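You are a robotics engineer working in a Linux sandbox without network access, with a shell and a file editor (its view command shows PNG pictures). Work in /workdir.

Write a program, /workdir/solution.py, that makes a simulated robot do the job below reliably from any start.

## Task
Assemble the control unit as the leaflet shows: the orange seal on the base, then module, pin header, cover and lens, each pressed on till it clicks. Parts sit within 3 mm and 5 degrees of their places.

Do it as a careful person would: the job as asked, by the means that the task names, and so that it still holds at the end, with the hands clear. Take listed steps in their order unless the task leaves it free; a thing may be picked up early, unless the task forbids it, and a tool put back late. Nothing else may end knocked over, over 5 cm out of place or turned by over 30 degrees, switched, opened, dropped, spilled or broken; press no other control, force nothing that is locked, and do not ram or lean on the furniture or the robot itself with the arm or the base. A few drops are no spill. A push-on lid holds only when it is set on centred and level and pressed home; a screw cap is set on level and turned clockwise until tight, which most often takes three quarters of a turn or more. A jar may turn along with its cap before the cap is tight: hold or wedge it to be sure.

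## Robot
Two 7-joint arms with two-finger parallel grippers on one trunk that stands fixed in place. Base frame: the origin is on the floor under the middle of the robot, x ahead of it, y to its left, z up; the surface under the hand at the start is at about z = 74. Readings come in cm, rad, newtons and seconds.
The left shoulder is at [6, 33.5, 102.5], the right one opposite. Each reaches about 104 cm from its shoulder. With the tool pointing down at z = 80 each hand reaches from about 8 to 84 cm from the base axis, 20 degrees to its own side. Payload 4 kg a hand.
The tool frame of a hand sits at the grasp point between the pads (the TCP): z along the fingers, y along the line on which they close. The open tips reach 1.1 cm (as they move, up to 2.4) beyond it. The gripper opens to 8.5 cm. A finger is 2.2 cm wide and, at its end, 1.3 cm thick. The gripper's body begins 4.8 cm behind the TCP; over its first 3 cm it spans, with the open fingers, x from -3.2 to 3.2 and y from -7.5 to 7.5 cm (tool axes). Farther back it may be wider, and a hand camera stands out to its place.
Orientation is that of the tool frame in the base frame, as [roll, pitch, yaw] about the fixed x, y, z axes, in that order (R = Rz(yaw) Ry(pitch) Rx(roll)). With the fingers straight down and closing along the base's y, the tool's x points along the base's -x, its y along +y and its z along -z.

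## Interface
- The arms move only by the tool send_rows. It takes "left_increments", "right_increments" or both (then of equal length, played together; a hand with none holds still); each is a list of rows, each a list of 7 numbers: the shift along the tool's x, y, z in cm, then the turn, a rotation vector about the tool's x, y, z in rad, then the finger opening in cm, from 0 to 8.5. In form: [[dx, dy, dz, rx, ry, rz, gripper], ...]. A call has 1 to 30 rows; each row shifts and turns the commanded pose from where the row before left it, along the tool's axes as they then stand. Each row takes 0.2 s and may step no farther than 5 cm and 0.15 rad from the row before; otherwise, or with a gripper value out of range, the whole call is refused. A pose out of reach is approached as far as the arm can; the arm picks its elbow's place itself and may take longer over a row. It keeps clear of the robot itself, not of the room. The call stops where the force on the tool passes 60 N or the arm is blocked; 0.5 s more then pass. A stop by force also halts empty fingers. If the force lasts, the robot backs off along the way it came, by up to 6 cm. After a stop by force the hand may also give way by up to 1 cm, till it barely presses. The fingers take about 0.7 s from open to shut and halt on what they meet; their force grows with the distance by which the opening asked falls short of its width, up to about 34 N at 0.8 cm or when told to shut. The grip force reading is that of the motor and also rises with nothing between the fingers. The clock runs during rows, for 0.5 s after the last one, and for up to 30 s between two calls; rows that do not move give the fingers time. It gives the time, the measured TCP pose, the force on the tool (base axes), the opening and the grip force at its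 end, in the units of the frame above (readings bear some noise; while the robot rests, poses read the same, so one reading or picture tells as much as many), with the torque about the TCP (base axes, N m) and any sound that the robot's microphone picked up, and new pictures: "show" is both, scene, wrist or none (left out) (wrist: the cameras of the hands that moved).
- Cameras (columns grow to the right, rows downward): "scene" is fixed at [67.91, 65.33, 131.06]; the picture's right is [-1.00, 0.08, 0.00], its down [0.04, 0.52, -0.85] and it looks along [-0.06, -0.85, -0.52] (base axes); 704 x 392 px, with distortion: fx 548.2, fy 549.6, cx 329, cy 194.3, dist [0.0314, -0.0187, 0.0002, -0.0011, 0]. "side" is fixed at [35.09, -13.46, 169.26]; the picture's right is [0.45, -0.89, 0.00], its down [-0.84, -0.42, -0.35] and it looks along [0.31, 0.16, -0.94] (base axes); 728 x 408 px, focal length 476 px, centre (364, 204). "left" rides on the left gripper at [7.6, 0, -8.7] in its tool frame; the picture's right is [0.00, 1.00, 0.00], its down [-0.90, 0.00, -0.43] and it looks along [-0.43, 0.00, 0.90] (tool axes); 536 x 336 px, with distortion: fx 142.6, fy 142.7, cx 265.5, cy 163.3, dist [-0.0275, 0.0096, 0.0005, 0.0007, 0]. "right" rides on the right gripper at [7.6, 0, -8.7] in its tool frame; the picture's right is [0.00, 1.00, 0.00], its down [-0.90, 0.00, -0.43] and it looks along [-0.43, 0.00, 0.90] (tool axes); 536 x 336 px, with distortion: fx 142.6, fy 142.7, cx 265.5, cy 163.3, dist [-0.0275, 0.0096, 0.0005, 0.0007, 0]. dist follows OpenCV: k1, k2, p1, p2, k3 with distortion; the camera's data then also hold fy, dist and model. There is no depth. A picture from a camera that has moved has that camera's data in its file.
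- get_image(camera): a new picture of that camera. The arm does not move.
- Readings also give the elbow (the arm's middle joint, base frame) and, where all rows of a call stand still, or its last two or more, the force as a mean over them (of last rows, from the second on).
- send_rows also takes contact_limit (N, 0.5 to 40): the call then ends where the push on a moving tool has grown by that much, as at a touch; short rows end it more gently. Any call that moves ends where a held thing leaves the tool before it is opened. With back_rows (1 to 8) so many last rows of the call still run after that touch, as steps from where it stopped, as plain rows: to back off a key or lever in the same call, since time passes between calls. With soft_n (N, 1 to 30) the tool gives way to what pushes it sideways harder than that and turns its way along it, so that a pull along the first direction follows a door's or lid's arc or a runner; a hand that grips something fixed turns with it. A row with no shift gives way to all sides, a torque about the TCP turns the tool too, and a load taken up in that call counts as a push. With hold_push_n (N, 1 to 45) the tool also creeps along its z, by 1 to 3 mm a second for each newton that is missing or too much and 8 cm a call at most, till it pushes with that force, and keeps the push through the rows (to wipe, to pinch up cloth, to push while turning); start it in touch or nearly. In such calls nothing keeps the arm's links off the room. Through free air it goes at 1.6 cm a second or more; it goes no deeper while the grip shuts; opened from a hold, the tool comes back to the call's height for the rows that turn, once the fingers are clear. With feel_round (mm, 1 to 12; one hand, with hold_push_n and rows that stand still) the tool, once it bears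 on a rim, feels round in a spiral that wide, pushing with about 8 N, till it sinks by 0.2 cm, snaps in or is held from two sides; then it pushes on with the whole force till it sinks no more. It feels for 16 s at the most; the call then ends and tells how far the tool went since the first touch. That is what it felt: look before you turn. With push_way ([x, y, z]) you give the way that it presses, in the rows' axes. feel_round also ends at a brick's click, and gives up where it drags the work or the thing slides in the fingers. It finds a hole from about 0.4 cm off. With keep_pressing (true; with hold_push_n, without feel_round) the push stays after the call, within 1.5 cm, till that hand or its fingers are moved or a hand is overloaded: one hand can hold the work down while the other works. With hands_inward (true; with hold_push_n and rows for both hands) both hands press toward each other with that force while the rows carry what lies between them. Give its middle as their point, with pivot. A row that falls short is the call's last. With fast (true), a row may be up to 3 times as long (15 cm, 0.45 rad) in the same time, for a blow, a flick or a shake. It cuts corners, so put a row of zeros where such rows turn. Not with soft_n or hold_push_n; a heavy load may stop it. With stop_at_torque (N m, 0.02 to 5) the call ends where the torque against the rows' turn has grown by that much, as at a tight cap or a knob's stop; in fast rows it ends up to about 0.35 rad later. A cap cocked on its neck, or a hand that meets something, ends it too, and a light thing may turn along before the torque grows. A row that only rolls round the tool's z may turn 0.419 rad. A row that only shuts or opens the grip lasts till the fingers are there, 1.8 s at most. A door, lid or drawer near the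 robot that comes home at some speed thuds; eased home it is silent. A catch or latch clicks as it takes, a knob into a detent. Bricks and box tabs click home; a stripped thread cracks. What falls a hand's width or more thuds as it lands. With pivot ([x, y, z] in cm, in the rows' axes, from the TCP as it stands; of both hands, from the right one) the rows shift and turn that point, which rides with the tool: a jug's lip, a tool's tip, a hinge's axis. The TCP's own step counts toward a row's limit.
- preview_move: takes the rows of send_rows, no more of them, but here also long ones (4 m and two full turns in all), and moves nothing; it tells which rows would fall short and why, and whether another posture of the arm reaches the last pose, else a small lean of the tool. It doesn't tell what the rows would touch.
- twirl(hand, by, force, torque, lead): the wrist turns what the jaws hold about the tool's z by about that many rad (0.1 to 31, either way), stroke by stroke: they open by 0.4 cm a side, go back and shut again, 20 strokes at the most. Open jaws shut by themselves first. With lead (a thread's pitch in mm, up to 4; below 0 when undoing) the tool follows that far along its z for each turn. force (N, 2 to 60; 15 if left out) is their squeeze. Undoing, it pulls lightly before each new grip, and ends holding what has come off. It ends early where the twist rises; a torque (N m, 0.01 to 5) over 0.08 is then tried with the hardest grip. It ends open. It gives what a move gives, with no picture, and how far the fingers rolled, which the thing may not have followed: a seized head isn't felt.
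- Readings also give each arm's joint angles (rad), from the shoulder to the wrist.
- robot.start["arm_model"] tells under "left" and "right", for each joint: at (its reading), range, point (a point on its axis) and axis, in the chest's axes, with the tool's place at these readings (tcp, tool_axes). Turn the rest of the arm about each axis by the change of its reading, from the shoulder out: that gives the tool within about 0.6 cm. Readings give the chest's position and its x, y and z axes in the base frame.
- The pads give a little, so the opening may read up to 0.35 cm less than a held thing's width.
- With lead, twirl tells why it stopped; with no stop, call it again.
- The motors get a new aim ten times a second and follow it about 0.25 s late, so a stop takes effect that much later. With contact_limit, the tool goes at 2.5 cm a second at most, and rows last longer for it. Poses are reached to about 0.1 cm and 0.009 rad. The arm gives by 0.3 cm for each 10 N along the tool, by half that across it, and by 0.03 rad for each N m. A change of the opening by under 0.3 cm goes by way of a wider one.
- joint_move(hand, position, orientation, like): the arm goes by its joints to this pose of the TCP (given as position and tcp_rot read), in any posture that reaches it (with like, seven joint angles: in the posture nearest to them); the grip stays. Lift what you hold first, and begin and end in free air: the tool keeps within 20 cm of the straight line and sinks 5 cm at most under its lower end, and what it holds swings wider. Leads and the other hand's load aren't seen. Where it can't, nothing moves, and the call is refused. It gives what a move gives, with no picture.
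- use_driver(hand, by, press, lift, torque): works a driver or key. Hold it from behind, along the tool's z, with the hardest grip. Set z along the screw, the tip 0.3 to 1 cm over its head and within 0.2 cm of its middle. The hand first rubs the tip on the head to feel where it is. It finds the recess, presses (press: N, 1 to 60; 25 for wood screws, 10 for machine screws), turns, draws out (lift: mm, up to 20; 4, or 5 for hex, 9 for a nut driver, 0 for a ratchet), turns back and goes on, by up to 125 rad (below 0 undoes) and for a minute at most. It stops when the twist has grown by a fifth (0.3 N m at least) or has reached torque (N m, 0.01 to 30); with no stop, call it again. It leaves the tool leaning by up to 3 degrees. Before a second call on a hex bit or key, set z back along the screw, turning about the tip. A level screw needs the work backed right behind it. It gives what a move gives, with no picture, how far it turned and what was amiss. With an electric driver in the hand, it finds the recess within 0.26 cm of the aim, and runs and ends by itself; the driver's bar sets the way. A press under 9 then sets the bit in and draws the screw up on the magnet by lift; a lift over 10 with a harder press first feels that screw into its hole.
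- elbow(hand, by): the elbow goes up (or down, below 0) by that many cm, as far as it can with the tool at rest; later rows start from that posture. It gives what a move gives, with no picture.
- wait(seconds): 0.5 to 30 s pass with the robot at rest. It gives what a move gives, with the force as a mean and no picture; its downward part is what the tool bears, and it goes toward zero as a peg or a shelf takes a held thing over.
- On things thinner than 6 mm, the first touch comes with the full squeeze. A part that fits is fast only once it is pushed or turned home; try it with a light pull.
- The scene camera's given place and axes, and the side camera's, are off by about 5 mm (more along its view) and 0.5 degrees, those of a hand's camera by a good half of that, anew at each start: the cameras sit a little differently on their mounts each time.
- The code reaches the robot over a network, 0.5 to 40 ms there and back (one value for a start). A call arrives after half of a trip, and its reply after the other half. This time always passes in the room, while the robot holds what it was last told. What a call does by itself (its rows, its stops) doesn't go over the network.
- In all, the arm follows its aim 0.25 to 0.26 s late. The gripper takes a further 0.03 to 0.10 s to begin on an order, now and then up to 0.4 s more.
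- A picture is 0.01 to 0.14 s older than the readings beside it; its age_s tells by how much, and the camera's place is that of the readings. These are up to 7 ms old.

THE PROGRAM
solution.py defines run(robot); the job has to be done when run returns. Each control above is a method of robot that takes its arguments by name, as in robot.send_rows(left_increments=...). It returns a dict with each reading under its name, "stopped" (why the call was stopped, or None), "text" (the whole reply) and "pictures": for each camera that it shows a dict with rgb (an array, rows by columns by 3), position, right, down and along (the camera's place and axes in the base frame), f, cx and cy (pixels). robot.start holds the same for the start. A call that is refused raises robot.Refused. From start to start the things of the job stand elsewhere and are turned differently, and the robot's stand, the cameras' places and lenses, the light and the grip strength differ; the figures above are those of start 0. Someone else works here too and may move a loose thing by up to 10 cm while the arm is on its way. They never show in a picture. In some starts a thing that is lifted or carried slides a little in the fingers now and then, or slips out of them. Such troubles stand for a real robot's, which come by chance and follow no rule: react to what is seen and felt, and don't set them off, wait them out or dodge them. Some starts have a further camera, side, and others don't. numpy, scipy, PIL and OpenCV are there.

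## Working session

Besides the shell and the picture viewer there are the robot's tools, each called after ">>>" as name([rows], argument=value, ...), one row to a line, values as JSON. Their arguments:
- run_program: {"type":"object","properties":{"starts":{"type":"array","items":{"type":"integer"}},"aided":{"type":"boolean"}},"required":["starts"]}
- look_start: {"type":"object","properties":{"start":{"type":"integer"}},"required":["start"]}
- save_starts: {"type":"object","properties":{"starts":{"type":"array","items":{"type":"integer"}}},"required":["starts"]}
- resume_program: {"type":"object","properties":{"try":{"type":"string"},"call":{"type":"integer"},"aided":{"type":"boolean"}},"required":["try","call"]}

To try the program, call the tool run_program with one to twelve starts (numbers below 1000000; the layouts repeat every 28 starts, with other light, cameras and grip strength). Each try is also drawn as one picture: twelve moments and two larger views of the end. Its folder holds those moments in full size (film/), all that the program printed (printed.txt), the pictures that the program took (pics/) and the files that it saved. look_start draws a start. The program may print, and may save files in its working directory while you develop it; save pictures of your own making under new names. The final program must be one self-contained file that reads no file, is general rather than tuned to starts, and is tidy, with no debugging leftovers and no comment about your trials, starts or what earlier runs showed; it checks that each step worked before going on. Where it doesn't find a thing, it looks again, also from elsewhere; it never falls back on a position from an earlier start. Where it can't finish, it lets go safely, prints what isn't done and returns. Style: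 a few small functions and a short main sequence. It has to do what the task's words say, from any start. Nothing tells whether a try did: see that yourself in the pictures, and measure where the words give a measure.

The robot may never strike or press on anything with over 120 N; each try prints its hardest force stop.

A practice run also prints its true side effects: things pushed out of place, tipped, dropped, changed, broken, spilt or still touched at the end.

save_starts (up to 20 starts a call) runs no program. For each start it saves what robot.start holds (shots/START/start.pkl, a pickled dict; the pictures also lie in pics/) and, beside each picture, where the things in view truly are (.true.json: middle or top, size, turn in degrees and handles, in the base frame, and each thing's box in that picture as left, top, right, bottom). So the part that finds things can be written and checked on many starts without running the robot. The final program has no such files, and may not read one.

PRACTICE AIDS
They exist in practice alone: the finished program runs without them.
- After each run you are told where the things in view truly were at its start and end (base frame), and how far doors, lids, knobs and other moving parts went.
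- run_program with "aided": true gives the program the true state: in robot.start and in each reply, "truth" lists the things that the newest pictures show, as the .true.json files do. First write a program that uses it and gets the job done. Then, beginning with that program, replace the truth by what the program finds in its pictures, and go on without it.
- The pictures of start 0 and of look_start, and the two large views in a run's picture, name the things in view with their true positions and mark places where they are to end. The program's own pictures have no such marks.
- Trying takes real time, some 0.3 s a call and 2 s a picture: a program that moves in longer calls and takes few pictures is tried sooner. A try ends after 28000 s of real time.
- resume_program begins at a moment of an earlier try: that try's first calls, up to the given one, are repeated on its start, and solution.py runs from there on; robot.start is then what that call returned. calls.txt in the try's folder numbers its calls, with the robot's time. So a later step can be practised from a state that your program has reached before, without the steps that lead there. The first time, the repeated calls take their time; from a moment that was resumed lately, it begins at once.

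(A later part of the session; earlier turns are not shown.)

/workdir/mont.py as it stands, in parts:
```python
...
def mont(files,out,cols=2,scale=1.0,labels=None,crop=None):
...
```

```bash
cd /workdir; cat tab.py mont.py dev/meas.py; python tab.py
```

```text
import json,glob,pickle,sys,os
for s in sorted(int(x) for x in os.listdir('shots')):
    th={}
    for f in glob.glob(f'shots/{s}/pics/*.true.json'):
        for t in json.load(open(f))['things']: th[t['name']]=t
    st=pickle.load(open(f'shots/{s}/start.pkl','rb'))
    print('==',s,list(st['pictures']),st['left_position'],st['right_position'],st['chest position'])
    for n,t in th.items(): print('  ',n.ljust(14),t['centre'],t['size'],t['yaw'],t['tilt'],t['foot_top_z'],{k:v for k,v in t.items() if k not in('name','centre','size','yaw','tilt','foot_top_z','box')})
import sys
from PIL import Image, ImageDraw
def mont(files,out,cols=2,scale=1.0,labels=None,crop=None):
    ims=[Image.open(f).convert('RGB') if isinstance(f,str) else Image.fromarray(f) for f in files]
    if crop: ims=[i.crop(crop) for i in ims]
    ims=[i.resize((int(i.width*scale),int(i.height*scale)),Image.LANCZOS) for i in ims]
    w=max(i.width for i in ims);h=max(i.height for i in ims)
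    rows=(len(ims)+cols-1)//cols
    M=Image.new('RGB',(w*cols,h*rows))
    for k,i in enumerate(ims):
        if labels: ImageDraw.Draw(i).text((3,3),str(labels[k]),fill=(255,255,0))
        M.paste(i,((k%cols)*w,(k//cols)*h))
    M.save(out)
import pickle,numpy as np,cv2
from scipy.spatial.transform import Rotation as Rot
from scipy.optimize import least_squares
np.set_printoptions(precision=3,suppress=True)
def proj(pic,P,d=np.zeros(6)):
    R=np.stack([pic['right'],pic['down'],pic['along']],1)@Rot.from_rotvec(d[3:]).as_matrix()
    q=(P-pic['position']-d[:3])@R
    K=np.array([[pic['f'],0,pic['cx']],[0,pic.get('fy',pic['f']),pic['cy']],[0,0,1.]])
    return cv2.projectPoints(q.reshape(-1,3),np.zeros(3),np.zeros(3),K,np.array(pic.get('dist',np.zeros(5)),float))[0].reshape(-1,2)
def solve(views,obs,dims,side,cam,T0,fixed={}):
    names=list(dims)
    def res(x):
        env=dict(zip(names,x[12:]));env.update(fixed);out=[]
        for k,pts in obs.items():
            r,pic=views[k];Rt=Rot.from_euler('xyz',r[side+'_tcp_rot']).as_matrix();pt=np.array(r[side+'_position'])
            Ro=Rot.from_rotvec(x[3:6]).as_matrix()@T0[0]
            P=np.array([eval(e,{},env) for e,_ in pts],float)
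            W=(P@Ro.T+T0[1]+x[:3])@Rt.T+pt
            out.append((proj(pic,W,x[6:12])-np.array([u for _,u in pts])).ravel())
        out.append(x[6:9]/0.5*0.3);out.append(x[9:12]/0.01*0.3);out.append((x[12:]-np.array(list(dims.values())))*0.05)
        return np.concatenate(out)
    s=least_squares(res,np.r_[np.zeros(12),list(dims.values())],loss='soft_l1')
    print('rms',np.sqrt(np.mean(s.fun**2)).round(2),'max',np.abs(s.fun).max().round(1),'hand',s.x[:6],'cam',s.x[6:12])
    print({n:round(float(v),3) for n,v in zip(names,s.x[12:])})
    return s
def mk(X0,Y0,sc,x0,y0): return lambda X,Y:((X-X0)/sc+x0-.5,(Y-Y0)/sc+y0-.5)
== 0 ['scene', 'right', 'left', 'side'] [51.61, 17.08, 101.66] [46.14, -28.73, 104.59] [0.02, -0.01, 102.48]
   housing base   [56.0, -11.0, 74.7] [12.4, 5.9, 1.5] -93.0 0 [74.0, 75.5] {}
   frame seal     [50.5, 2.8, 74.2] [8.8, 5.8, 0.4] 130.0 0 [74.0, 74.4] {}
   driver module  [65.2, 2.8, 74.8] [4.6, 3.2, 1.8] 156.0 8 [73.6, 76.1] {}
   pin header     [60.0, 15.6, 76.8] [1.4, 2.8, 3.6] 126.0 0 [75.0, 78.6] {}
   housing cover  [71.9, -7.7, 75.5] [8.5, 5.5, 3.0] 113.0 0 [74.0, 77.0] {}
   signal lens    [49.1, -7.5, 74.8] [1.3, 1.3, 1.7] -137.0 0 [74.0, 75.7] {}
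   seal rest      [56.5, 13.0, 74.5] [6.0, 7.2, 1.0] -90.0 0 [74.0, 75.0] {}
   header stand   [68.5, 14.0, 74.6] [14.0, 6.0, 1.2] -90.0 0 [74.0, 75.2] {}
   lens stand     [69.5, -24.0, 74.6] [4.4, 4.4, 1.3] -90.0 0 [74.0, 75.3] {}
== 1 ['scene', 'right', 'left', 'side'] [52.02, 15.65, 104.02] [49.16, -23.2, 104.03] [-0.02, -0.02, 102.47]
   housing base   [56.8, -9.0, 74.7] [12.4, 5.9, 1.5] -112.0 0 [74.0, 75.5] {}
   frame seal     [59.3, 22.5, 74.9] [8.8, 5.8, 0.4] -87.0 9 [74.0, 75.9] {}
   driver module  [63.3, 4.7, 74.8] [4.6, 3.2, 1.8] -54.0 8 [73.6, 76.1] {}
   pin header     [73.2, 2.5, 75.8] [1.4, 2.8, 3.6] -35.0 0 [74.0, 77.5] {}
   housing cover  [48.2, 7.1, 75.5] [8.5, 5.5, 3.0] -139.0 0 [74.0, 77.0] {}
   signal lens    [68.4, -5.3, 74.8] [1.3, 1.3, 1.7] 40.0 0 [74.0, 75.7] {}
   seal rest      [55.7, 24.7, 74.5] [6.0, 7.2, 1.0] -96.0 0 [74.0, 75.0] {}
   header stand   [68.5, 24.0, 74.6] [14.0, 6.0, 1.2] -90.0 0 [74.0, 75.2] {}
   lens stand     [69.5, -14.0, 74.6] [4.4, 4.4, 1.3] -90.0 0 [74.0, 75.3] {}
== 2 ['scene', 'right', 'left', 'side'] [48.11, 25.28, 100.15] [48.21, -25.17, 104.27] [0.01, -0.0, 102.48]
   housing base   [48.8, 6.2, 74.7] [12.4, 5.9, 1.5] 42.0 0 [74.0, 75.5] {}
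   frame seal     [67.8, 26.2, 74.5] [8.8, 5.8, 0.4] 86.0 5 [74.0, 75.1] {}
   driver module  [65.3, 16.2, 75.0] [4.6, 3.2, 1.8] -89.0 3 [74.0, 76.0] {}
   pin header     [53.9, -9.1, 75.8] [1.4, 2.8, 3.6] -119.0 0 [74.0, 77.5] {}
   housing cover  [67.6, -30.9, 75.5] [8.5, 5.5, 3.0] 52.0 0 [74.0, 77.0] {}
   signal lens    [66.3, -12.0, 74.8] [1.3, 1.3, 1.7] -106.0 0 [74.0, 75.7] {}
   seal rest      [51.5, 18.0, 74.5] [6.0, 7.2, 1.0] -90.0 0 [74.0, 75.0] {}
   header stand   [62.1, 24.3, 74.6] [14.0, 6.0, 1.2] -81.0 0 [74.0, 75.2] {}
   lens stand     [64.5, -19.0, 74.6] [4.4, 4.4, 1.3] -90.0 0 [74.0, 75.3] {}
== 3 ['scene', 'right', 'left', 'side'] [53.38, 10.09, 98.35] [48.78, -39.39, 99.5] [-0.0, -0.01, 102.49]
   housing base   [45.8, -23.9, 74.7] [12.4, 5.9, 1.5] 1.0 0 [74.0, 75.5] {}
   frame seal     [49.8, 25.7, 74.2] [8.8, 5.8, 0.4] 60.0 0 [74.0, 74.4] {}
   driver module  [49.0, 2.2, 74.8] [4.6, 3.2, 1.8] -27.0 8 [73.6, 76.1] {}
   pin header     [50.4, -4.5, 75.8] [1.4, 2.8, 3.6] -6.0 0 [74.0, 77.5] {}
   housing cover  [57.8, -11.3, 75.5] [8.5, 5.5, 3.0] 158.0 0 [74.0, 77.0] {}
   signal lens    [69.7, -25.7, 74.8] [1.3, 1.3, 1.7] 97.0 0 [74.0, 75.7] {}
   seal rest      [51.5, 13.0, 74.5] [6.0, 7.2, 1.0] -90.0 0 [74.0, 75.0] {}
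   header stand   [63.5, 14.0, 74.6] [14.0, 6.0, 1.2] -90.0 0 [74.0, 75.2] {}
   lens stand     [64.5, -24.0, 74.6] [4.4, 4.4, 1.3] -90.0 0 [74.0, 75.3] {}
   control unit leaflet [89.2, 0.0, 87.3] [42.0, 19.3, 26.5] -88.0 0 [74.0, 100.5] {}
== 4 ['scene', 'right', 'left', 'side'] [44.78, 10.46, 107.54] [48.69, -24.18, 102.93] [0.01, -0.0, 102.49]
   housing base   [71.0, -6.4, 74.7] [12.4, 5.9, 1.5] -118.0 0 [74.0, 75.5] {}
   frame seal     [57.7, 26.0, 74.2] [8.8, 5.8, 0.4] -121.0 0 [74.0, 74.4] {}
   driver module  [72.2, 5.0, 75.3] [4.6, 3.2, 1.8] -10.0 12 [73.9, 76.7] {}
   pin header     [58.2, -1.5, 75.8] [1.4, 2.8, 3.6] 111.0 0 [74.0, 77.5] {}
   housing cover  [54.5, -28.5, 75.5] [8.5, 5.5, 3.0] -47.0 0 [74.0, 77.0] {}
   signal lens    [57.8, -17.1, 74.8] [1.3, 1.3, 1.7] -1.0 0 [74.0, 75.7] {}
   seal rest      [56.5, 8.0, 74.5] [6.0, 7.2, 1.0] -90.0 0 [74.0, 75.0] {}
   lens stand     [69.5, -29.0, 74.6] [4.4, 4.4, 1.3] -90.0 0 [74.0, 75.3] {}
   header stand   [68.5, 9.0, 74.6] [14.0, 6.0, 1.2] -90.0 0 [74.0, 75.2] {}
== 5 ['scene', 'right', 'left', 'side'] [44.95, 9.72, 108.6] [56.74, -44.3, 99.96] [0.01, -0.01, 102.48]
   housing base   [49.5, -6.7, 74.7] [12.4, 5.9, 1.5] -93.0 0 [74.0, 75.5] {}
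   frame seal     [65.2, 20.4, 74.9] [8.8, 5.8, 0.4] 131.0 8 [74.0, 75.8] {}
   driver module  [64.3, -0.2, 74.8] [4.6, 3.2, 1.8] 85.0 8 [73.6, 76.1] {}
   pin header     [73.3, -5.3, 75.8] [1.4, 2.8, 3.6] 83.0 0 [74.0, 77.5] {}
   housing cover  [55.4, -29.9, 75.5] [8.5, 5.5, 3.0] -94.0 0 [74.0, 77.0] {}
   signal lens    [59.7, -1.7, 74.8] [1.3, 1.3, 1.7] 159.0 0 [74.0, 75.7] {}
   seal rest      [56.5, 18.0, 74.5] [6.0, 7.2, 1.0] -90.0 0 [74.0, 75.0] {}
   lens stand     [69.5, -19.0, 74.6] [4.4, 4.4, 1.3] -90.0 0 [74.0, 75.3] {}
   header stand   [71.0, 16.5, 74.6] [14.0, 6.0, 1.2] -81.0 0 [74.0, 75.2] {}
== 6 ['scene', 'right', 'left', 'side'] [52.12, 26.4, 100.71] [43.64, -14.48, 107.15] [0.01, -0.01, 102.46]
   housing base   [57.9, -5.2, 74.7] [12.4, 5.9, 1.5] 177.0 0 [74.0, 75.5] {}
   frame seal     [58.7, 23.6, 74.2] [8.8, 5.8, 0.4] 163.0 0 [74.0, 74.4] {}
   driver module  [49.3, 11.3, 74.8] [4.6, 3.2, 1.8] 91.0 8 [73.6, 76.1] {}
   pin header     [67.7, -13.2, 75.8] [1.4, 2.8, 3.6] -87.0 0 [74.0, 77.5] {}
   housing cover  [75.3, -4.2, 75.5] [8.5, 5.5, 3.0] -133.0 0 [74.0, 77.0] {}
   signal lens    [54.0, -16.3, 74.8] [1.3, 1.3, 1.7] -62.0 0 [74.0, 75.7] {}
   seal rest      [56.5, 13.0, 74.5] [6.0, 7.2, 1.0] -90.0 0 [74.0, 75.0] {}
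   header stand   [68.5, 14.0, 74.6] [14.0, 6.0, 1.2] -90.0 0 [74.0, 75.2] {}
   lens stand     [69.5, -24.0, 74.6] [4.4, 4.4, 1.3] -90.0 0 [74.0, 75.3] {}
== 7 ['scene', 'right', 'left', 'side'] [48.81, 23.89, 102.93] [52.47, -13.98, 99.72] [-0.0, -0.01, 102.48]
   housing base   [54.6, 8.3, 74.7] [12.4, 5.9, 1.5] -11.0 0 [74.0, 75.5] {}
   frame seal     [69.1, 2.8, 74.2] [8.8, 5.8, 0.4] -127.0 0 [74.0, 74.4] {}
   driver module  [49.3, 18.9, 74.8] [4.6, 3.2, 1.8] -135.0 8 [73.6, 76.1] {}
   pin header     [61.4, -6.9, 75.8] [1.4, 2.8, 3.6] 123.0 0 [74.0, 77.5] {}
   housing cover  [51.4, -18.8, 75.5] [8.5, 5.5, 3.0] 37.0 0 [74.0, 77.0] {}
   signal lens    [59.6, -1.1, 74.8] [1.3, 1.3, 1.7] 87.0 0 [74.0, 75.7] {}
   seal rest      [56.5, 18.0, 74.5] [6.0, 7.2, 1.0] -90.0 0 [74.0, 75.0] {}
   lens stand     [69.5, -19.0, 74.6] [4.4, 4.4, 1.3] -90.0 0 [74.0, 75.3] {}
   header stand   [68.5, 19.0, 74.6] [14.0, 6.0, 1.2] -90.0 0 [74.0, 75.2] {}
   control unit leaflet [88.9, 6.2, 87.3] [42.0, 19.3, 26.5] -87.0 0 [74.0, 100.5] {}
== 8 ['scene', 'right', 'left', 'side'] [53.02, 11.87, 101.71] [48.45, -24.63, 103.98] [-0.01, 0.01, 102.48]
   housing base   [58.6, -24.5, 74.7] [12.4, 5.9, 1.5] 10.0 0 [74.0, 75.5] {}
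   frame seal     [60.3, 13.6, 75.1] [8.8, 5.8, 0.4] -36.0 10 [74.0, 76.2] {}
   driver module  [61.3, 28.8, 74.8] [4.6, 3.2, 1.8] -139.0 8 [73.6, 76.1] {}
   pin header     [60.9, -7.8, 75.8] [1.4, 2.8, 3.6] -112.0 0 [74.0, 77.5] {}
   housing cover  [67.5, -5.4, 75.5] [8.5, 5.5, 3.0] -99.0 0 [74.0, 77.0] {}
   signal lens    [74.2, -3.9, 74.8] [1.3, 1.3, 1.7] 152.0 0 [74.0, 75.7] {}
   seal rest      [56.6, 14.5, 74.5] [6.0, 7.2, 1.0] -92.0 0 [74.0, 75.0] {}
   header stand   [73.5, 14.0, 74.6] [14.0, 6.0, 1.2] -90.0 0 [74.0, 75.2] {}
   lens stand     [74.5, -24.0, 74.6] [4.4, 4.4, 1.3] -90.0 0 [74.0, 75.3] {}
== 9 ['scene', 'right', 'left', 'side'] [51.36, 33.98, 99.9] [45.19, -8.58, 105.08] [0.0, -0.01, 102.46]
   housing base   [52.9, 10.5, 74.7] [12.4, 5.9, 1.5] -59.0 0 [74.0, 75.5] {}
   frame seal     [53.1, 24.8, 74.2] [8.8, 5.8, 0.4] -81.0 0 [74.0, 74.4] {}
   driver module  [64.6, 7.3, 74.8] [4.6, 3.2, 1.8] 107.0 8 [73.6, 76.1] {}
   pin header     [73.0, 40.8, 75.8] [1.4, 2.8, 3.6] 112.0 0 [74.0, 77.5] {}
   housing cover  [77.9, 1.8, 75.5] [8.5, 5.5, 3.0] 17.0 0 [74.0, 77.0] {}
   signal lens    [56.7, -3.8, 74.8] [1.3, 1.3, 1.7] -3.0 0 [74.0, 75.7] {}
   seal rest      [61.5, 28.0, 74.5] [6.0, 7.2, 1.0] -90.0 0 [74.0, 75.0] {}
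   header stand   [73.5, 29.0, 74.6] [14.0, 6.0, 1.2] -90.0 0 [74.0, 75.2] {}
   lens stand     [74.5, -9.0, 74.6] [4.4, 4.4, 1.3] -90.0 0 [74.0, 75.3] {}
== 10 ['scene', 'right', 'left', 'side'] [41.54, 19.71, 107.63] [50.3, -20.61, 97.82] [-0.01, 0.01, 102.47]
   housing base   [66.5, -1.0, 74.7] [12.4, 5.9, 1.5] 166.0 0 [74.0, 75.5] {}
   frame seal     [53.0, -8.9, 74.2] [8.8, 5.8, 0.4] -48.0 0 [74.0, 74.4] {}
   driver module  [61.7, 28.5, 74.8] [4.6, 3.2, 1.8] -174.0 8 [73.6, 76.1] {}
   pin header     [58.9, 21.3, 75.8] [1.4, 2.8, 3.6] 171.0 0 [74.0, 77.5] {}
   housing cover  [55.8, -24.2, 75.5] [8.5, 5.5, 3.0] 168.0 0 [74.0, 77.0] {}
   signal lens    [61.8, -35.7, 74.8] [1.3, 1.3, 1.7] 137.0 0 [74.0, 75.7] {}
   lens stand     [69.5, -24.0, 74.6] [4.4, 4.4, 1.3] -90.0 0 [74.0, 75.3] {}
   seal rest      [56.5, 13.0, 74.5] [6.0, 7.2, 1.0] -90.0 0 [74.0, 75.0] {}
   header stand   [68.5, 14.0, 74.6] [14.0, 6.0, 1.2] -90.0 0 [74.0, 75.2] {}
== 11 ['scene', 'right', 'left', 'side'] [53.25, 33.06, 99.22] [51.62, -16.94, 104.09] [0.0, 0.01, 102.48]
   housing base   [61.0, 3.6, 74.7] [12.4, 5.9, 1.5] -174.0 0 [74.0, 75.5] {}
   frame seal     [47.7, 7.1, 74.2] [8.8, 5.8, 0.4] 118.0 0 [74.0, 74.4] {}
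   driver module  [46.8, 29.6, 74.8] [4.6, 3.2, 1.8] -44.0 8 [73.6, 76.1] {}
   pin header     [69.2, 39.6, 75.8] [1.4, 2.8, 3.6] -53.0 0 [74.0, 77.5] {}
   housing cover  [59.3, -7.0, 75.5] [8.5, 5.5, 3.0] 95.0 0 [74.0, 77.0] {}
   signal lens    [64.1, 15.5, 74.8] [1.3, 1.3, 1.7] -63.0 0 [74.0, 75.7] {}
   seal rest      [56.5, 28.0, 74.5] [6.0, 7.2, 1.0] -90.0 0 [74.0, 75.0] {}
   header stand   [68.5, 29.0, 74.6] [14.0, 6.0, 1.2] -90.0 0 [74.0, 75.2] {}
   lens stand     [69.5, -9.0, 74.6] [4.4, 4.4, 1.3] -90.0 0 [74.0, 75.3] {}
   control unit leaflet [88.5, 13.0, 87.3] [42.0, 19.3, 26.5] -84.0 0 [74.0, 100.5] {}
== 12 ['scene', 'right', 'left', 'side'] [49.11, 23.25, 97.85] [48.4, -24.71, 102.79] [0.0, 0.01, 102.48]
   housing base   [65.7, -7.7, 74.7] [12.4, 5.9, 1.5] 5.0 0 [74.0, 75.5] {}
   frame seal     [62.3, -17.2, 74.2] [8.8, 5.8, 0.4] -157.0 0 [74.0, 74.4] {}
   driver module  [72.1, 12.0, 75.4] [4.6, 3.2, 1.8] 32.0 22 [73.7, 77.1] {}
   pin header     [76.2, 0.1, 75.8] [1.4, 2.8, 3.6] -173.0 0 [74.0, 77.5] {}
   housing cover  [51.0, -2.4, 75.5] [8.5, 5.5, 3.0] -140.0 0 [74.0, 77.0] {}
   signal lens    [62.7, -34.9, 74.8] [1.3, 1.3, 1.7] -161.0 0 [74.0, 75.7] {}
   seal rest      [56.5, 8.0, 74.5] [6.0, 7.2, 1.0] -90.0 0 [74.0, 75.0] {}
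   header stand   [68.9, 12.3, 74.6] [14.0, 6.0, 1.2] -109.0 0 [74.0, 75.2] {}
   lens stand     [69.5, -29.0, 74.6] [4.4, 4.4, 1.3] -90.0 0 [74.0, 75.3] {}
== 13 ['scene', 'right', 'left', 'side'] [51.07, 18.55, 101.79] [41.59, -19.65, 108.69] [-0.0, 0.0, 102.47]
   housing base   [57.6, -7.2, 74.7] [12.4, 5.9, 1.5] 12.0 0 [74.0, 75.5] {}
   frame seal     [52.7, -21.2, 74.2] [8.8, 5.8, 0.4] 76.0 0 [74.0, 74.4] {}
   driver module  [70.3, 23.1, 74.8] [4.6, 3.2, 1.8] -179.0 8 [73.6, 76.1] {}
   pin header     [70.0, 1.6, 74.7] [1.4, 2.8, 3.6] 93.0 90 [74.0, 75.4] {}
   housing cover  [60.5, -34.7, 75.5] [8.5, 5.5, 3.0] -140.0 0 [74.0, 77.0] {}
   signal lens    [50.8, 5.8, 74.8] [1.3, 1.3, 1.7] -143.0 0 [74.0, 75.7] {}
   seal rest      [51.5, 13.0, 74.5] [6.0, 7.2, 1.0] -90.0 0 [74.0, 75.0] {}
   header stand   [68.3, 11.2, 74.6] [14.0, 6.0, 1.2] -84.0 0 [74.0, 75.2] {}
   lens stand     [64.5, -24.0, 74.6] [4.4, 4.4, 1.3] -90.0 0 [74.0, 75.3] {}
== 14 ['scene', 'right', 'left', 'side'] [37.56, 1.97, 102.75] [56.35, -39.88, 98.46] [-0.01, -0.0, 102.49]
   housing base   [63.0, -12.4, 74.7] [12.4, 5.9, 1.5] 151.0 0 [74.0, 75.5] {}
   frame seal     [60.5, 22.9, 74.2] [8.8, 5.8, 0.4] -171.0 0 [74.0, 74.4] {}
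   driver module  [74.3, -13.9, 74.8] [4.6, 3.2, 1.8] -116.0 8 [73.6, 76.1] {}
   pin header     [48.4, -0.1, 75.8] [1.4, 2.8, 3.6] -25.0 0 [74.0, 77.5] {}
   housing cover  [58.1, -32.2, 75.5] [8.5, 5.5, 3.0] -143.0 0 [74.0, 77.0] {}
   signal lens    [57.5, -25.1, 74.8] [1.3, 1.3, 1.7] 19.0 0 [74.0, 75.7] {}
   lens stand     [69.5, -24.0, 74.6] [4.4, 4.4, 1.3] -90.0 0 [74.0, 75.3] {}
   seal rest      [56.5, 13.0, 74.5] [6.0, 7.2, 1.0] -90.0 0 [74.0, 75.0] {}
   header stand   [68.5, 14.0, 74.6] [14.0, 6.0, 1.2] -90.0 0 [74.0, 75.2] {}
== 15 ['scene', 'right', 'left', 'side'] [48.27, 24.95, 98.92] [43.77, -14.1, 105.37] [0.0, 0.02, 102.48]
   housing base   [57.3, -5.2, 74.7] [12.4, 5.9, 1.5] 135.0 0 [74.0, 75.5] {}
   frame seal     [48.6, 18.2, 74.2] [8.8, 5.8, 0.4] -151.0 0 [74.0, 74.4] {}
   driver module  [69.7, 19.8, 75.3] [4.6, 3.2, 1.8] -13.0 19 [73.6, 77.0] {}
   pin header     [60.2, 30.6, 75.8] [1.4, 2.8, 3.6] -127.0 0 [74.0, 77.5] {}
   housing cover  [60.5, 10.9, 75.5] [8.5, 5.5, 3.0] -123.0 0 [74.0, 77.0] {}
   signal lens    [57.3, -15.2, 74.8] [1.3, 1.3, 1.7] 164.0 0 [74.0, 75.7] {}
   seal rest      [56.5, 23.0, 74.5] [6.0, 7.2, 1.0] -90.0 0 [74.0, 75.0] {}
   header stand   [72.7, 19.3, 74.6] [14.0, 6.0, 1.2] -95.0 0 [74.0, 75.2] {}
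   lens stand     [69.5, -14.0, 74.6] [4.4, 4.4, 1.3] -90.0 0 [74.0, 75.3] {}
== 16 ['scene', 'right', 'left', 'side'] [49.25, 23.0, 105.05] [54.93, -30.26, 99.25] [0.01, -0.01, 102.46]
   housing base   [60.6, -2.6, 74.7] [12.4, 5.9, 1.5] -179.0 0 [74.0, 75.5] {}
   frame seal     [78.2, -7.2, 74.2] [8.8, 5.8, 0.4] -34.0 0 [74.0, 74.4] {}
   driver module  [53.9, 7.5, 74.8] [4.6, 3.2, 1.8] 68.0 8 [73.6, 76.1] {}
   pin header     [77.7, -17.8, 75.8] [1.4, 2.8, 3.6] -86.0 0 [74.0, 77.5] {}
   housing cover  [62.7, -12.8, 75.5] [8.5, 5.5, 3.0] 162.0 0 [74.0, 77.0] {}
   signal lens    [70.8, 0.8, 74.8] [1.3, 1.3, 1.7] 112.0 0 [74.0, 75.7] {}
   lens stand     [74.5, -24.0, 74.6] [4.4, 4.4, 1.3] -90.0 0 [74.0, 75.3] {}
   seal rest      [61.5, 13.0, 74.5] [6.0, 7.2, 1.0] -90.0 0 [74.0, 75.0] {}
   header stand   [73.5, 14.0, 74.6] [14.0, 6.0, 1.2] -90.0 0 [74.0, 75.2] {}
== 17 ['scene', 'right', 'left', 'side'] [49.61, 22.15, 104.33] [47.94, -25.6, 108.0] [-0.02, 0.0, 102.48]
   housing base   [59.2, -11.7, 74.7] [12.4, 5.9, 1.5] 46.0 0 [74.0, 75.5] {}
   frame seal     [61.4, 35.3, 74.2] [8.8, 5.8, 0.4] 44.0 0 [74.0, 74.4] {}
   driver module  [74.7, 2.6, 74.8] [4.6, 3.2, 1.8] -130.0 8 [73.6, 76.1] {}
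   pin header     [75.4, 19.0, 75.8] [1.4, 2.8, 3.6] 118.0 0 [74.0, 77.5] {}
   housing cover  [59.3, 2.1, 75.5] [8.5, 5.5, 3.0] -69.0 0 [74.0, 77.0] {}
   signal lens    [44.4, 2.0, 74.8] [1.3, 1.3, 1.7] 62.0 0 [74.0, 75.7] {}
   seal rest      [56.5, 23.0, 74.5] [6.0, 7.2, 1.0] -90.0 0 [74.0, 75.0] {}
   header stand   [68.5, 24.0, 74.6] [14.0, 6.0, 1.2] -90.0 0 [74.0, 75.2] {}
   lens stand     [69.5, -14.0, 74.6] [4.4, 4.4, 1.3] -90.0 0 [74.0, 75.3] {}
== 18 ['scene', 'right', 'left', 'side'] [48.72, 24.07, 102.5] [52.54, -13.8, 102.61] [0.01, -0.0, 102.47]
   housing base   [70.1, 2.5, 74.7] [12.4, 5.9, 1.5] 1.0 0 [74.0, 75.5] {}
   frame seal     [54.5, 6.8, 74.2] [8.8, 5.8, 0.4] 84.0 0 [74.0, 74.4] {}
   driver module  [61.5, 35.4, 74.8] [4.6, 3.2, 1.8] 70.0 8 [73.6, 76.1] {}
   pin header     [54.7, 38.2, 75.8] [1.4, 2.8, 3.6] 0.0 0 [74.0, 77.5] {}
   housing cover  [57.1, -6.8, 75.5] [8.5, 5.5, 3.0] 142.0 0 [74.0, 77.0] {}
   signal lens    [66.5, -19.9, 74.8] [1.3, 1.3, 1.7] 163.0 0 [74.0, 75.7] {}
   seal rest      [61.5, 23.0, 74.5] [6.0, 7.2, 1.0] -90.0 0 [74.0, 75.0] {}
   lens stand     [74.5, -14.0, 74.6] [4.4, 4.4, 1.3] -90.0 0 [74.0, 75.3] {}
   header stand   [73.5, 24.0, 74.6] [14.0, 6.0, 1.2] -90.0 0 [74.0, 75.2] {}
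== 19 ['scene', 'right', 'left', 'side'] [51.39, 35.93, 108.17] [43.67, -14.39, 106.67] [0.02, -0.0, 102.47]
   housing base   [66.2, 0.8, 74.7] [12.4, 5.9, 1.5] 90.0 0 [74.0, 75.5] {}
   frame seal     [61.0, 27.6, 75.0] [8.8, 5.8, 0.4] -107.0 9 [74.0, 75.9] {}
   driver module  [72.8, 25.1, 75.7] [4.6, 3.2, 1.8] -105.0 5 [74.5, 76.8] {}
   pin header     [72.1, 4.8, 75.8] [1.4, 2.8, 3.6] -172.0 0 [74.0, 77.5] {}
   housing cover  [55.0, 12.1, 75.5] [8.5, 5.5, 3.0] -81.0 0 [74.0, 77.0] {}
   signal lens    [75.4, 1.5, 74.8] [1.3, 1.3, 1.7] -115.0 0 [74.0, 75.7] {}
   seal rest      [61.5, 23.0, 74.5] [6.0, 7.2, 1.0] -90.0 0 [74.0, 75.0] {}
   header stand   [73.4, 24.0, 74.6] [14.0, 6.0, 1.2] -87.0 0 [74.0, 75.2] {}
   lens stand     [74.5, -14.0, 74.6] [4.4, 4.4, 1.3] -90.0 0 [74.0, 75.3] {}
== 20 ['scene', 'right', 'left', 'side'] [50.68, 19.63, 99.27] [49.54, -22.38, 98.33] [0.0, 0.01, 102.48]
   housing base   [61.6, -2.6, 74.7] [12.4, 5.9, 1.5] 168.0 0 [74.0, 75.5] {}
   frame seal     [48.6, -4.7, 74.2] [8.8, 5.8, 0.4] -104.0 0 [74.0, 74.4] {}
   driver module  [76.8, -7.1, 74.8] [4.6, 3.2, 1.8] -76.0 8 [73.6, 76.1] {}
   pin header     [54.7, 5.9, 75.8] [1.4, 2.8, 3.6] 141.0 0 [74.0, 77.5] {}
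   housing cover  [60.7, -15.0, 75.5] [8.5, 5.5, 3.0] -39.0 0 [74.0, 77.0] {}
   signal lens    [58.9, -29.0, 74.8] [1.3, 1.3, 1.7] -116.0 0 [74.0, 75.7] {}
   seal rest      [56.5, 13.0, 74.5] [6.0, 7.2, 1.0] -90.0 0 [74.0, 75.0] {}
   header stand   [68.5, 14.0, 74.6] [14.0, 6.0, 1.2] -90.0 0 [74.0, 75.2] {}
   lens stand     [69.5, -24.0, 74.6] [4.4, 4.4, 1.3] -90.0 0 [74.0, 75.3] {}
== 21 ['scene', 'right', 'left', 'side'] [52.57, 13.86, 100.34] [50.87, -26.93, 101.17] [-0.01, -0.0, 102.48]
   housing base   [53.3, -9.3, 74.7] [12.4, 5.9, 1.5] -107.0 0 [74.0, 75.5] {}
   frame seal     [58.8, 5.5, 74.2] [8.8, 5.8, 0.4] 145.0 0 [74.0, 74.4] {}
   driver module  [78.4, -3.9, 74.8] [4.6, 3.2, 1.8] -114.0 8 [73.6, 76.1] {}
   pin header     [67.8, 30.3, 75.8] [1.4, 2.8, 3.6] -161.0 0 [74.0, 77.5] {}
   housing cover  [66.3, -15.6, 75.5] [8.5, 5.5, 3.0] -100.0 0 [74.0, 77.0] {}
   signal lens    [70.0, 2.2, 74.8] [1.3, 1.3, 1.7] 82.0 0 [74.0, 75.7] {}
   seal rest      [61.5, 18.0, 74.5] [6.0, 7.2, 1.0] -90.0 0 [74.0, 75.0] {}
   header stand   [73.5, 19.0, 74.6] [14.0, 6.0, 1.2] -90.0 0 [74.0, 75.2] {}
   lens stand     [74.5, -19.0, 74.6] [4.4, 4.4, 1.3] -90.0 0 [74.0, 75.3] {}
== 22 ['scene', 'right', 'left', 'side'] [53.24, 10.86, 102.3] [53.8, -32.21, 99.99] [-0.0, 0.01, 102.48]
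   housing base   [63.5, 1.8, 74.7] [12.4, 5.9, 1.5] 176.0 0 [74.0, 75.5] {}
   frame seal     [62.5, 21.0, 74.7] [8.8, 5.8, 0.4] 117.0 7 [74.0, 75.5] {}
   driver module  [73.3, -11.5, 74.8] [4.6, 3.2, 1.8] -74.0 8 [73.6, 76.1] {}
   pin header     [78.6, 32.3, 75.8] [1.4, 2.8, 3.6] 179.0 0 [74.0, 77.5] {}
   housing cover  [67.4, -22.1, 75.5] [8.5, 5.5, 3.0] 162.0 0 [74.0, 77.0] {}
   signal lens    [68.4, -4.5, 74.8] [1.3, 1.3, 1.7] 42.0 0 [74.0, 75.7] {}
   seal rest      [64.3, 14.2, 74.5] [6.0, 7.2, 1.0] -71.0 0 [74.0, 75.0] {}
   lens stand     [79.5, -24.0, 74.6] [4.4, 4.4, 1.3] -90.0 0 [74.0, 75.3] {}
   header stand   [78.5, 14.0, 74.6] [14.0, 6.0, 1.2] -90.0 0 [74.0, 75.2] {}
== 23 ['scene', 'right', 'left', 'side'] [43.67, 14.42, 105.2] [46.34, -28.46, 108.7] [0.01, 0.01, 102.47]
   housing base   [66.9, -15.5, 74.7] [12.4, 5.9, 1.5] 80.0 0 [74.0, 75.5] {}
   frame seal     [77.8, 36.2, 74.2] [8.8, 5.8, 0.4] -172.0 0 [74.0, 74.4] {}
   driver module  [58.5, 11.4, 74.8] [4.6, 3.2, 1.8] -178.0 8 [73.6, 76.1] {}
   pin header     [82.8, -0.2, 75.8] [1.4, 2.8, 3.6] -152.0 0 [74.0, 77.5] {}
   housing cover  [61.7, 2.6, 75.5] [8.5, 5.5, 3.0] 32.0 0 [74.0, 77.0] {}
   signal lens    [75.4, -22.5, 74.8] [1.3, 1.3, 1.7] 12.0 0 [74.0, 75.7] {}
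   seal rest      [66.5, 23.0, 74.5] [6.0, 7.2, 1.0] -90.0 0 [74.0, 75.0] {}
== 24 ['scene', 'right', 'left', 'side'] [43.79, 13.99, 106.16] [50.23, -20.78, 100.34] [0.0, 0.01, 102.48]
   housing base   [61.6, -21.9, 74.7] [12.4, 5.9, 1.5] -86.0 0 [74.0, 75.5] {}
   frame seal     [54.2, 2.2, 74.2] [8.8, 5.8, 0.4] -43.0 0 [74.0, 74.4] {}
   driver module  [47.7, 23.7, 75.2] [4.6, 3.2, 1.8] 134.0 24 [73.6, 76.8] {}
   pin header     [66.1, 15.9, 76.4] [1.4, 2.8, 3.6] -87.0 0 [74.6, 78.1] {}
   housing cover  [67.8, -0.9, 75.5] [8.5, 5.5, 3.0] 33.0 0 [74.0, 77.0] {}
   signal lens    [64.2, -10.6, 74.8] [1.3, 1.3, 1.7] -60.0 0 [74.0, 75.7] {}
   lens stand     [69.5, -14.0, 74.6] [4.4, 4.4, 1.3] -90.0 0 [74.0, 75.3] {}
   seal rest      [52.4, 25.3, 74.5] [6.0, 7.2, 1.0] -121.0 0 [74.0, 75.0] {}
   header stand   [68.3, 14.8, 74.6] [14.0, 6.0, 1.2] -121.0 0 [74.0, 75.2] {}
== 25 ['scene', 'right', 'left', 'side'] [50.79, 19.33, 102.06] [52.62, -27.57, 99.4] [-0.01, -0.01, 102.48]
   housing base   [56.1, -8.8, 74.7] [12.4, 5.9, 1.5] -84.0 0 [74.0, 75.5] {}
   frame seal     [65.9, 11.5, 74.2] [8.8, 5.8, 0.4] 87.0 0 [74.0, 74.4] {}
   driver module  [62.6, 35.5, 74.8] [4.6, 3.2, 1.8] -158.0 8 [73.6, 76.1] {}
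   pin header     [58.3, 5.7, 75.8] [1.4, 2.8, 3.6] -64.0 0 [74.0, 77.5] {}
   housing cover  [63.8, -23.4, 75.5] [8.5, 5.5, 3.0] 96.0 0 [74.0, 77.0] {}
   signal lens    [74.6, 8.4, 74.8] [1.3, 1.3, 1.7] -176.0 0 [74.0, 75.7] {}
   seal rest      [61.5, 23.0, 74.5] [6.0, 7.2, 1.0] -90.0 0 [74.0, 75.0] {}
   lens stand     [74.5, -14.0, 74.6] [4.4, 4.4, 1.3] -90.0 0 [74.0, 75.3] {}
   header stand   [73.5, 24.0, 74.6] [14.0, 6.0, 1.2] -90.0 0 [74.0, 75.2] {}
== 26 ['scene', 'right', 'left', 'side'] [37.31, 4.83, 104.83] [46.88, -27.54, 102.2] [-0.01, -0.0, 102.49]
   housing base   [73.5, -13.8, 74.7] [12.4, 5.9, 1.5] 33.0 0 [74.0, 75.5] {}
   frame seal     [65.8, 31.2, 74.2] [8.8, 5.8, 0.4] 139.0 0 [74.0, 74.4] {}
   driver module  [56.3, 1.4, 74.8] [4.6, 3.2, 1.8] -131.0 8 [73.6, 76.1] {}
   pin header     [82.0, 5.7, 75.8] [1.4, 2.8, 3.6] 143.0 0 [74.0, 77.5] {}
   housing cover  [64.0, -32.7, 75.5] [8.5, 5.5, 3.0] -94.0 0 [74.0, 77.0] {}
   signal lens    [75.9, -5.0, 74.8] [1.3, 1.3, 1.7] -84.0 0 [74.0, 75.7] {}
   lens stand     [74.5, -24.0, 74.6] [4.4, 4.4, 1.3] -90.0 0 [74.0, 75.3] {}
   seal rest      [61.5, 13.0, 74.5] [6.0, 7.2, 1.0] -90.0 0 [74.0, 75.0] {}
== 27 ['scene', 'right', 'left', 'side'] [53.33, 10.39, 100.26] [49.83, -38.06, 100.22] [-0.01, -0.0, 102.49]
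   housing base   [47.0, -24.6, 74.7] [12.4, 5.9, 1.5] 177.0 0 [74.0, 75.5] {}
   frame seal     [48.0, 12.0, 75.0] [8.8, 5.8, 0.4] 78.0 10 [74.0, 75.9] {}
   driver module  [71.0, 22.4, 74.8] [4.6, 3.2, 1.8] 53.0 8 [73.6, 76.1] {}
   pin header     [60.6, -15.7, 75.8] [1.4, 2.8, 3.6] 46.0 0 [74.0, 77.5] {}
   housing cover  [44.8, -11.9, 75.5] [8.5, 5.5, 3.0] 147.0 0 [74.0, 77.0] {}
   signal lens    [66.6, -2.5, 74.8] [1.3, 1.3, 1.7] 168.0 0 [74.0, 75.7] {}
   seal rest      [51.5, 13.0, 74.5] [6.0, 7.2, 1.0] -90.0 0 [74.0, 75.0] {}
   header stand   [63.5, 14.0, 74.6] [14.0, 6.0, 1.2] -90.0 0 [74.0, 75.2] {}
   lens stand     [64.5, -24.0, 74.6] [4.4, 4.4, 1.3] -90.0 0 [74.0, 75.3] {}
   control unit leaflet [90.8, -8.3, 87.3] [42.0, 19.3, 26.5] -85.0 0 [74.0, 100.5] {}
```

```bash
cd /workdir; python -c "
from mont import mont
mont(['start0/pics/000_scene.png','start0/pics/000_side.png','start0/pics/000_left.png','start0/pics/000_right.png'],'/tmp/a.png',2,1.0)
import pickle
S=pickle.load(open('runs/003_start0/shots.pkl','rb'))
print([s[0] for s in S])
ims=[s[2]['pictures']['right']['rgb'] for s in S]
mont(ims[:12],'/tmp/b.png',3,1.0)
for s in S[:8]: print(s[0],s[1]['right_position'],s[1]['right_tcp_rot'])
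"; cat runs/009_start7/calls.txt | tail -5; ls runs/009_start7 runs/009_start7/pics | head -30
```

```text
['housing base', 'housing base', 'housing base', 'housing base', 'driver module', 'driver module', 'driver module', 'driver module', 'housing cover', 'housing cover', 'housing cover', 'housing cover', 'signal lens', 'signal lens', 'signal lens', 'signal lens', 'frame seal', 'frame seal', 'frame seal', 'frame seal', 'pin header', 'pin header', 'pin header', 'pin header']
housing base [59.05, -11.07, 83.61] [3.142, 0.002, 3.14]
housing base [58.98, -11.01, 79.0] [3.142, 0.0, 3.141]
housing base [57.14, -13.75, 78.89] [-3.14, 0.0, 1.946]
housing base [57.05, -8.4, 80.78] [-3.14, 0.004, -1.962]
driver module [68.16, 2.91, 84.15] [3.14, 0.0, -3.14]
driver module [68.22, 2.85, 79.69] [3.141, 0.0, -3.14]
driver module [66.29, 0.06, 79.63] [-3.14, -0.003, 1.937]
driver module [66.12, 4.41, 83.67] [-3.136, 0.007, -2.393]
298 278.7 s send_rows
299 280.0 s send_rows
300 280.0 s get_image
301 280.1 s get_image
302 283.6 s send_rows
runs/009_start7:
calls.txt
film
film.png
log.txt
pics
printed.txt
solution.py

runs/009_start7/pics:
000_left.json
000_left.png
000_right.json
000_right.png
000_scene.json
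000_scene.png
000_side.json
000_side.png
003_scene.json
003_scene.png
004_left.json
004_left.png
022_scene.json
022_scene.png
023_left.json
023_left.png
060_scene.json
060_scene.png
061_left.json
061_left.png
```

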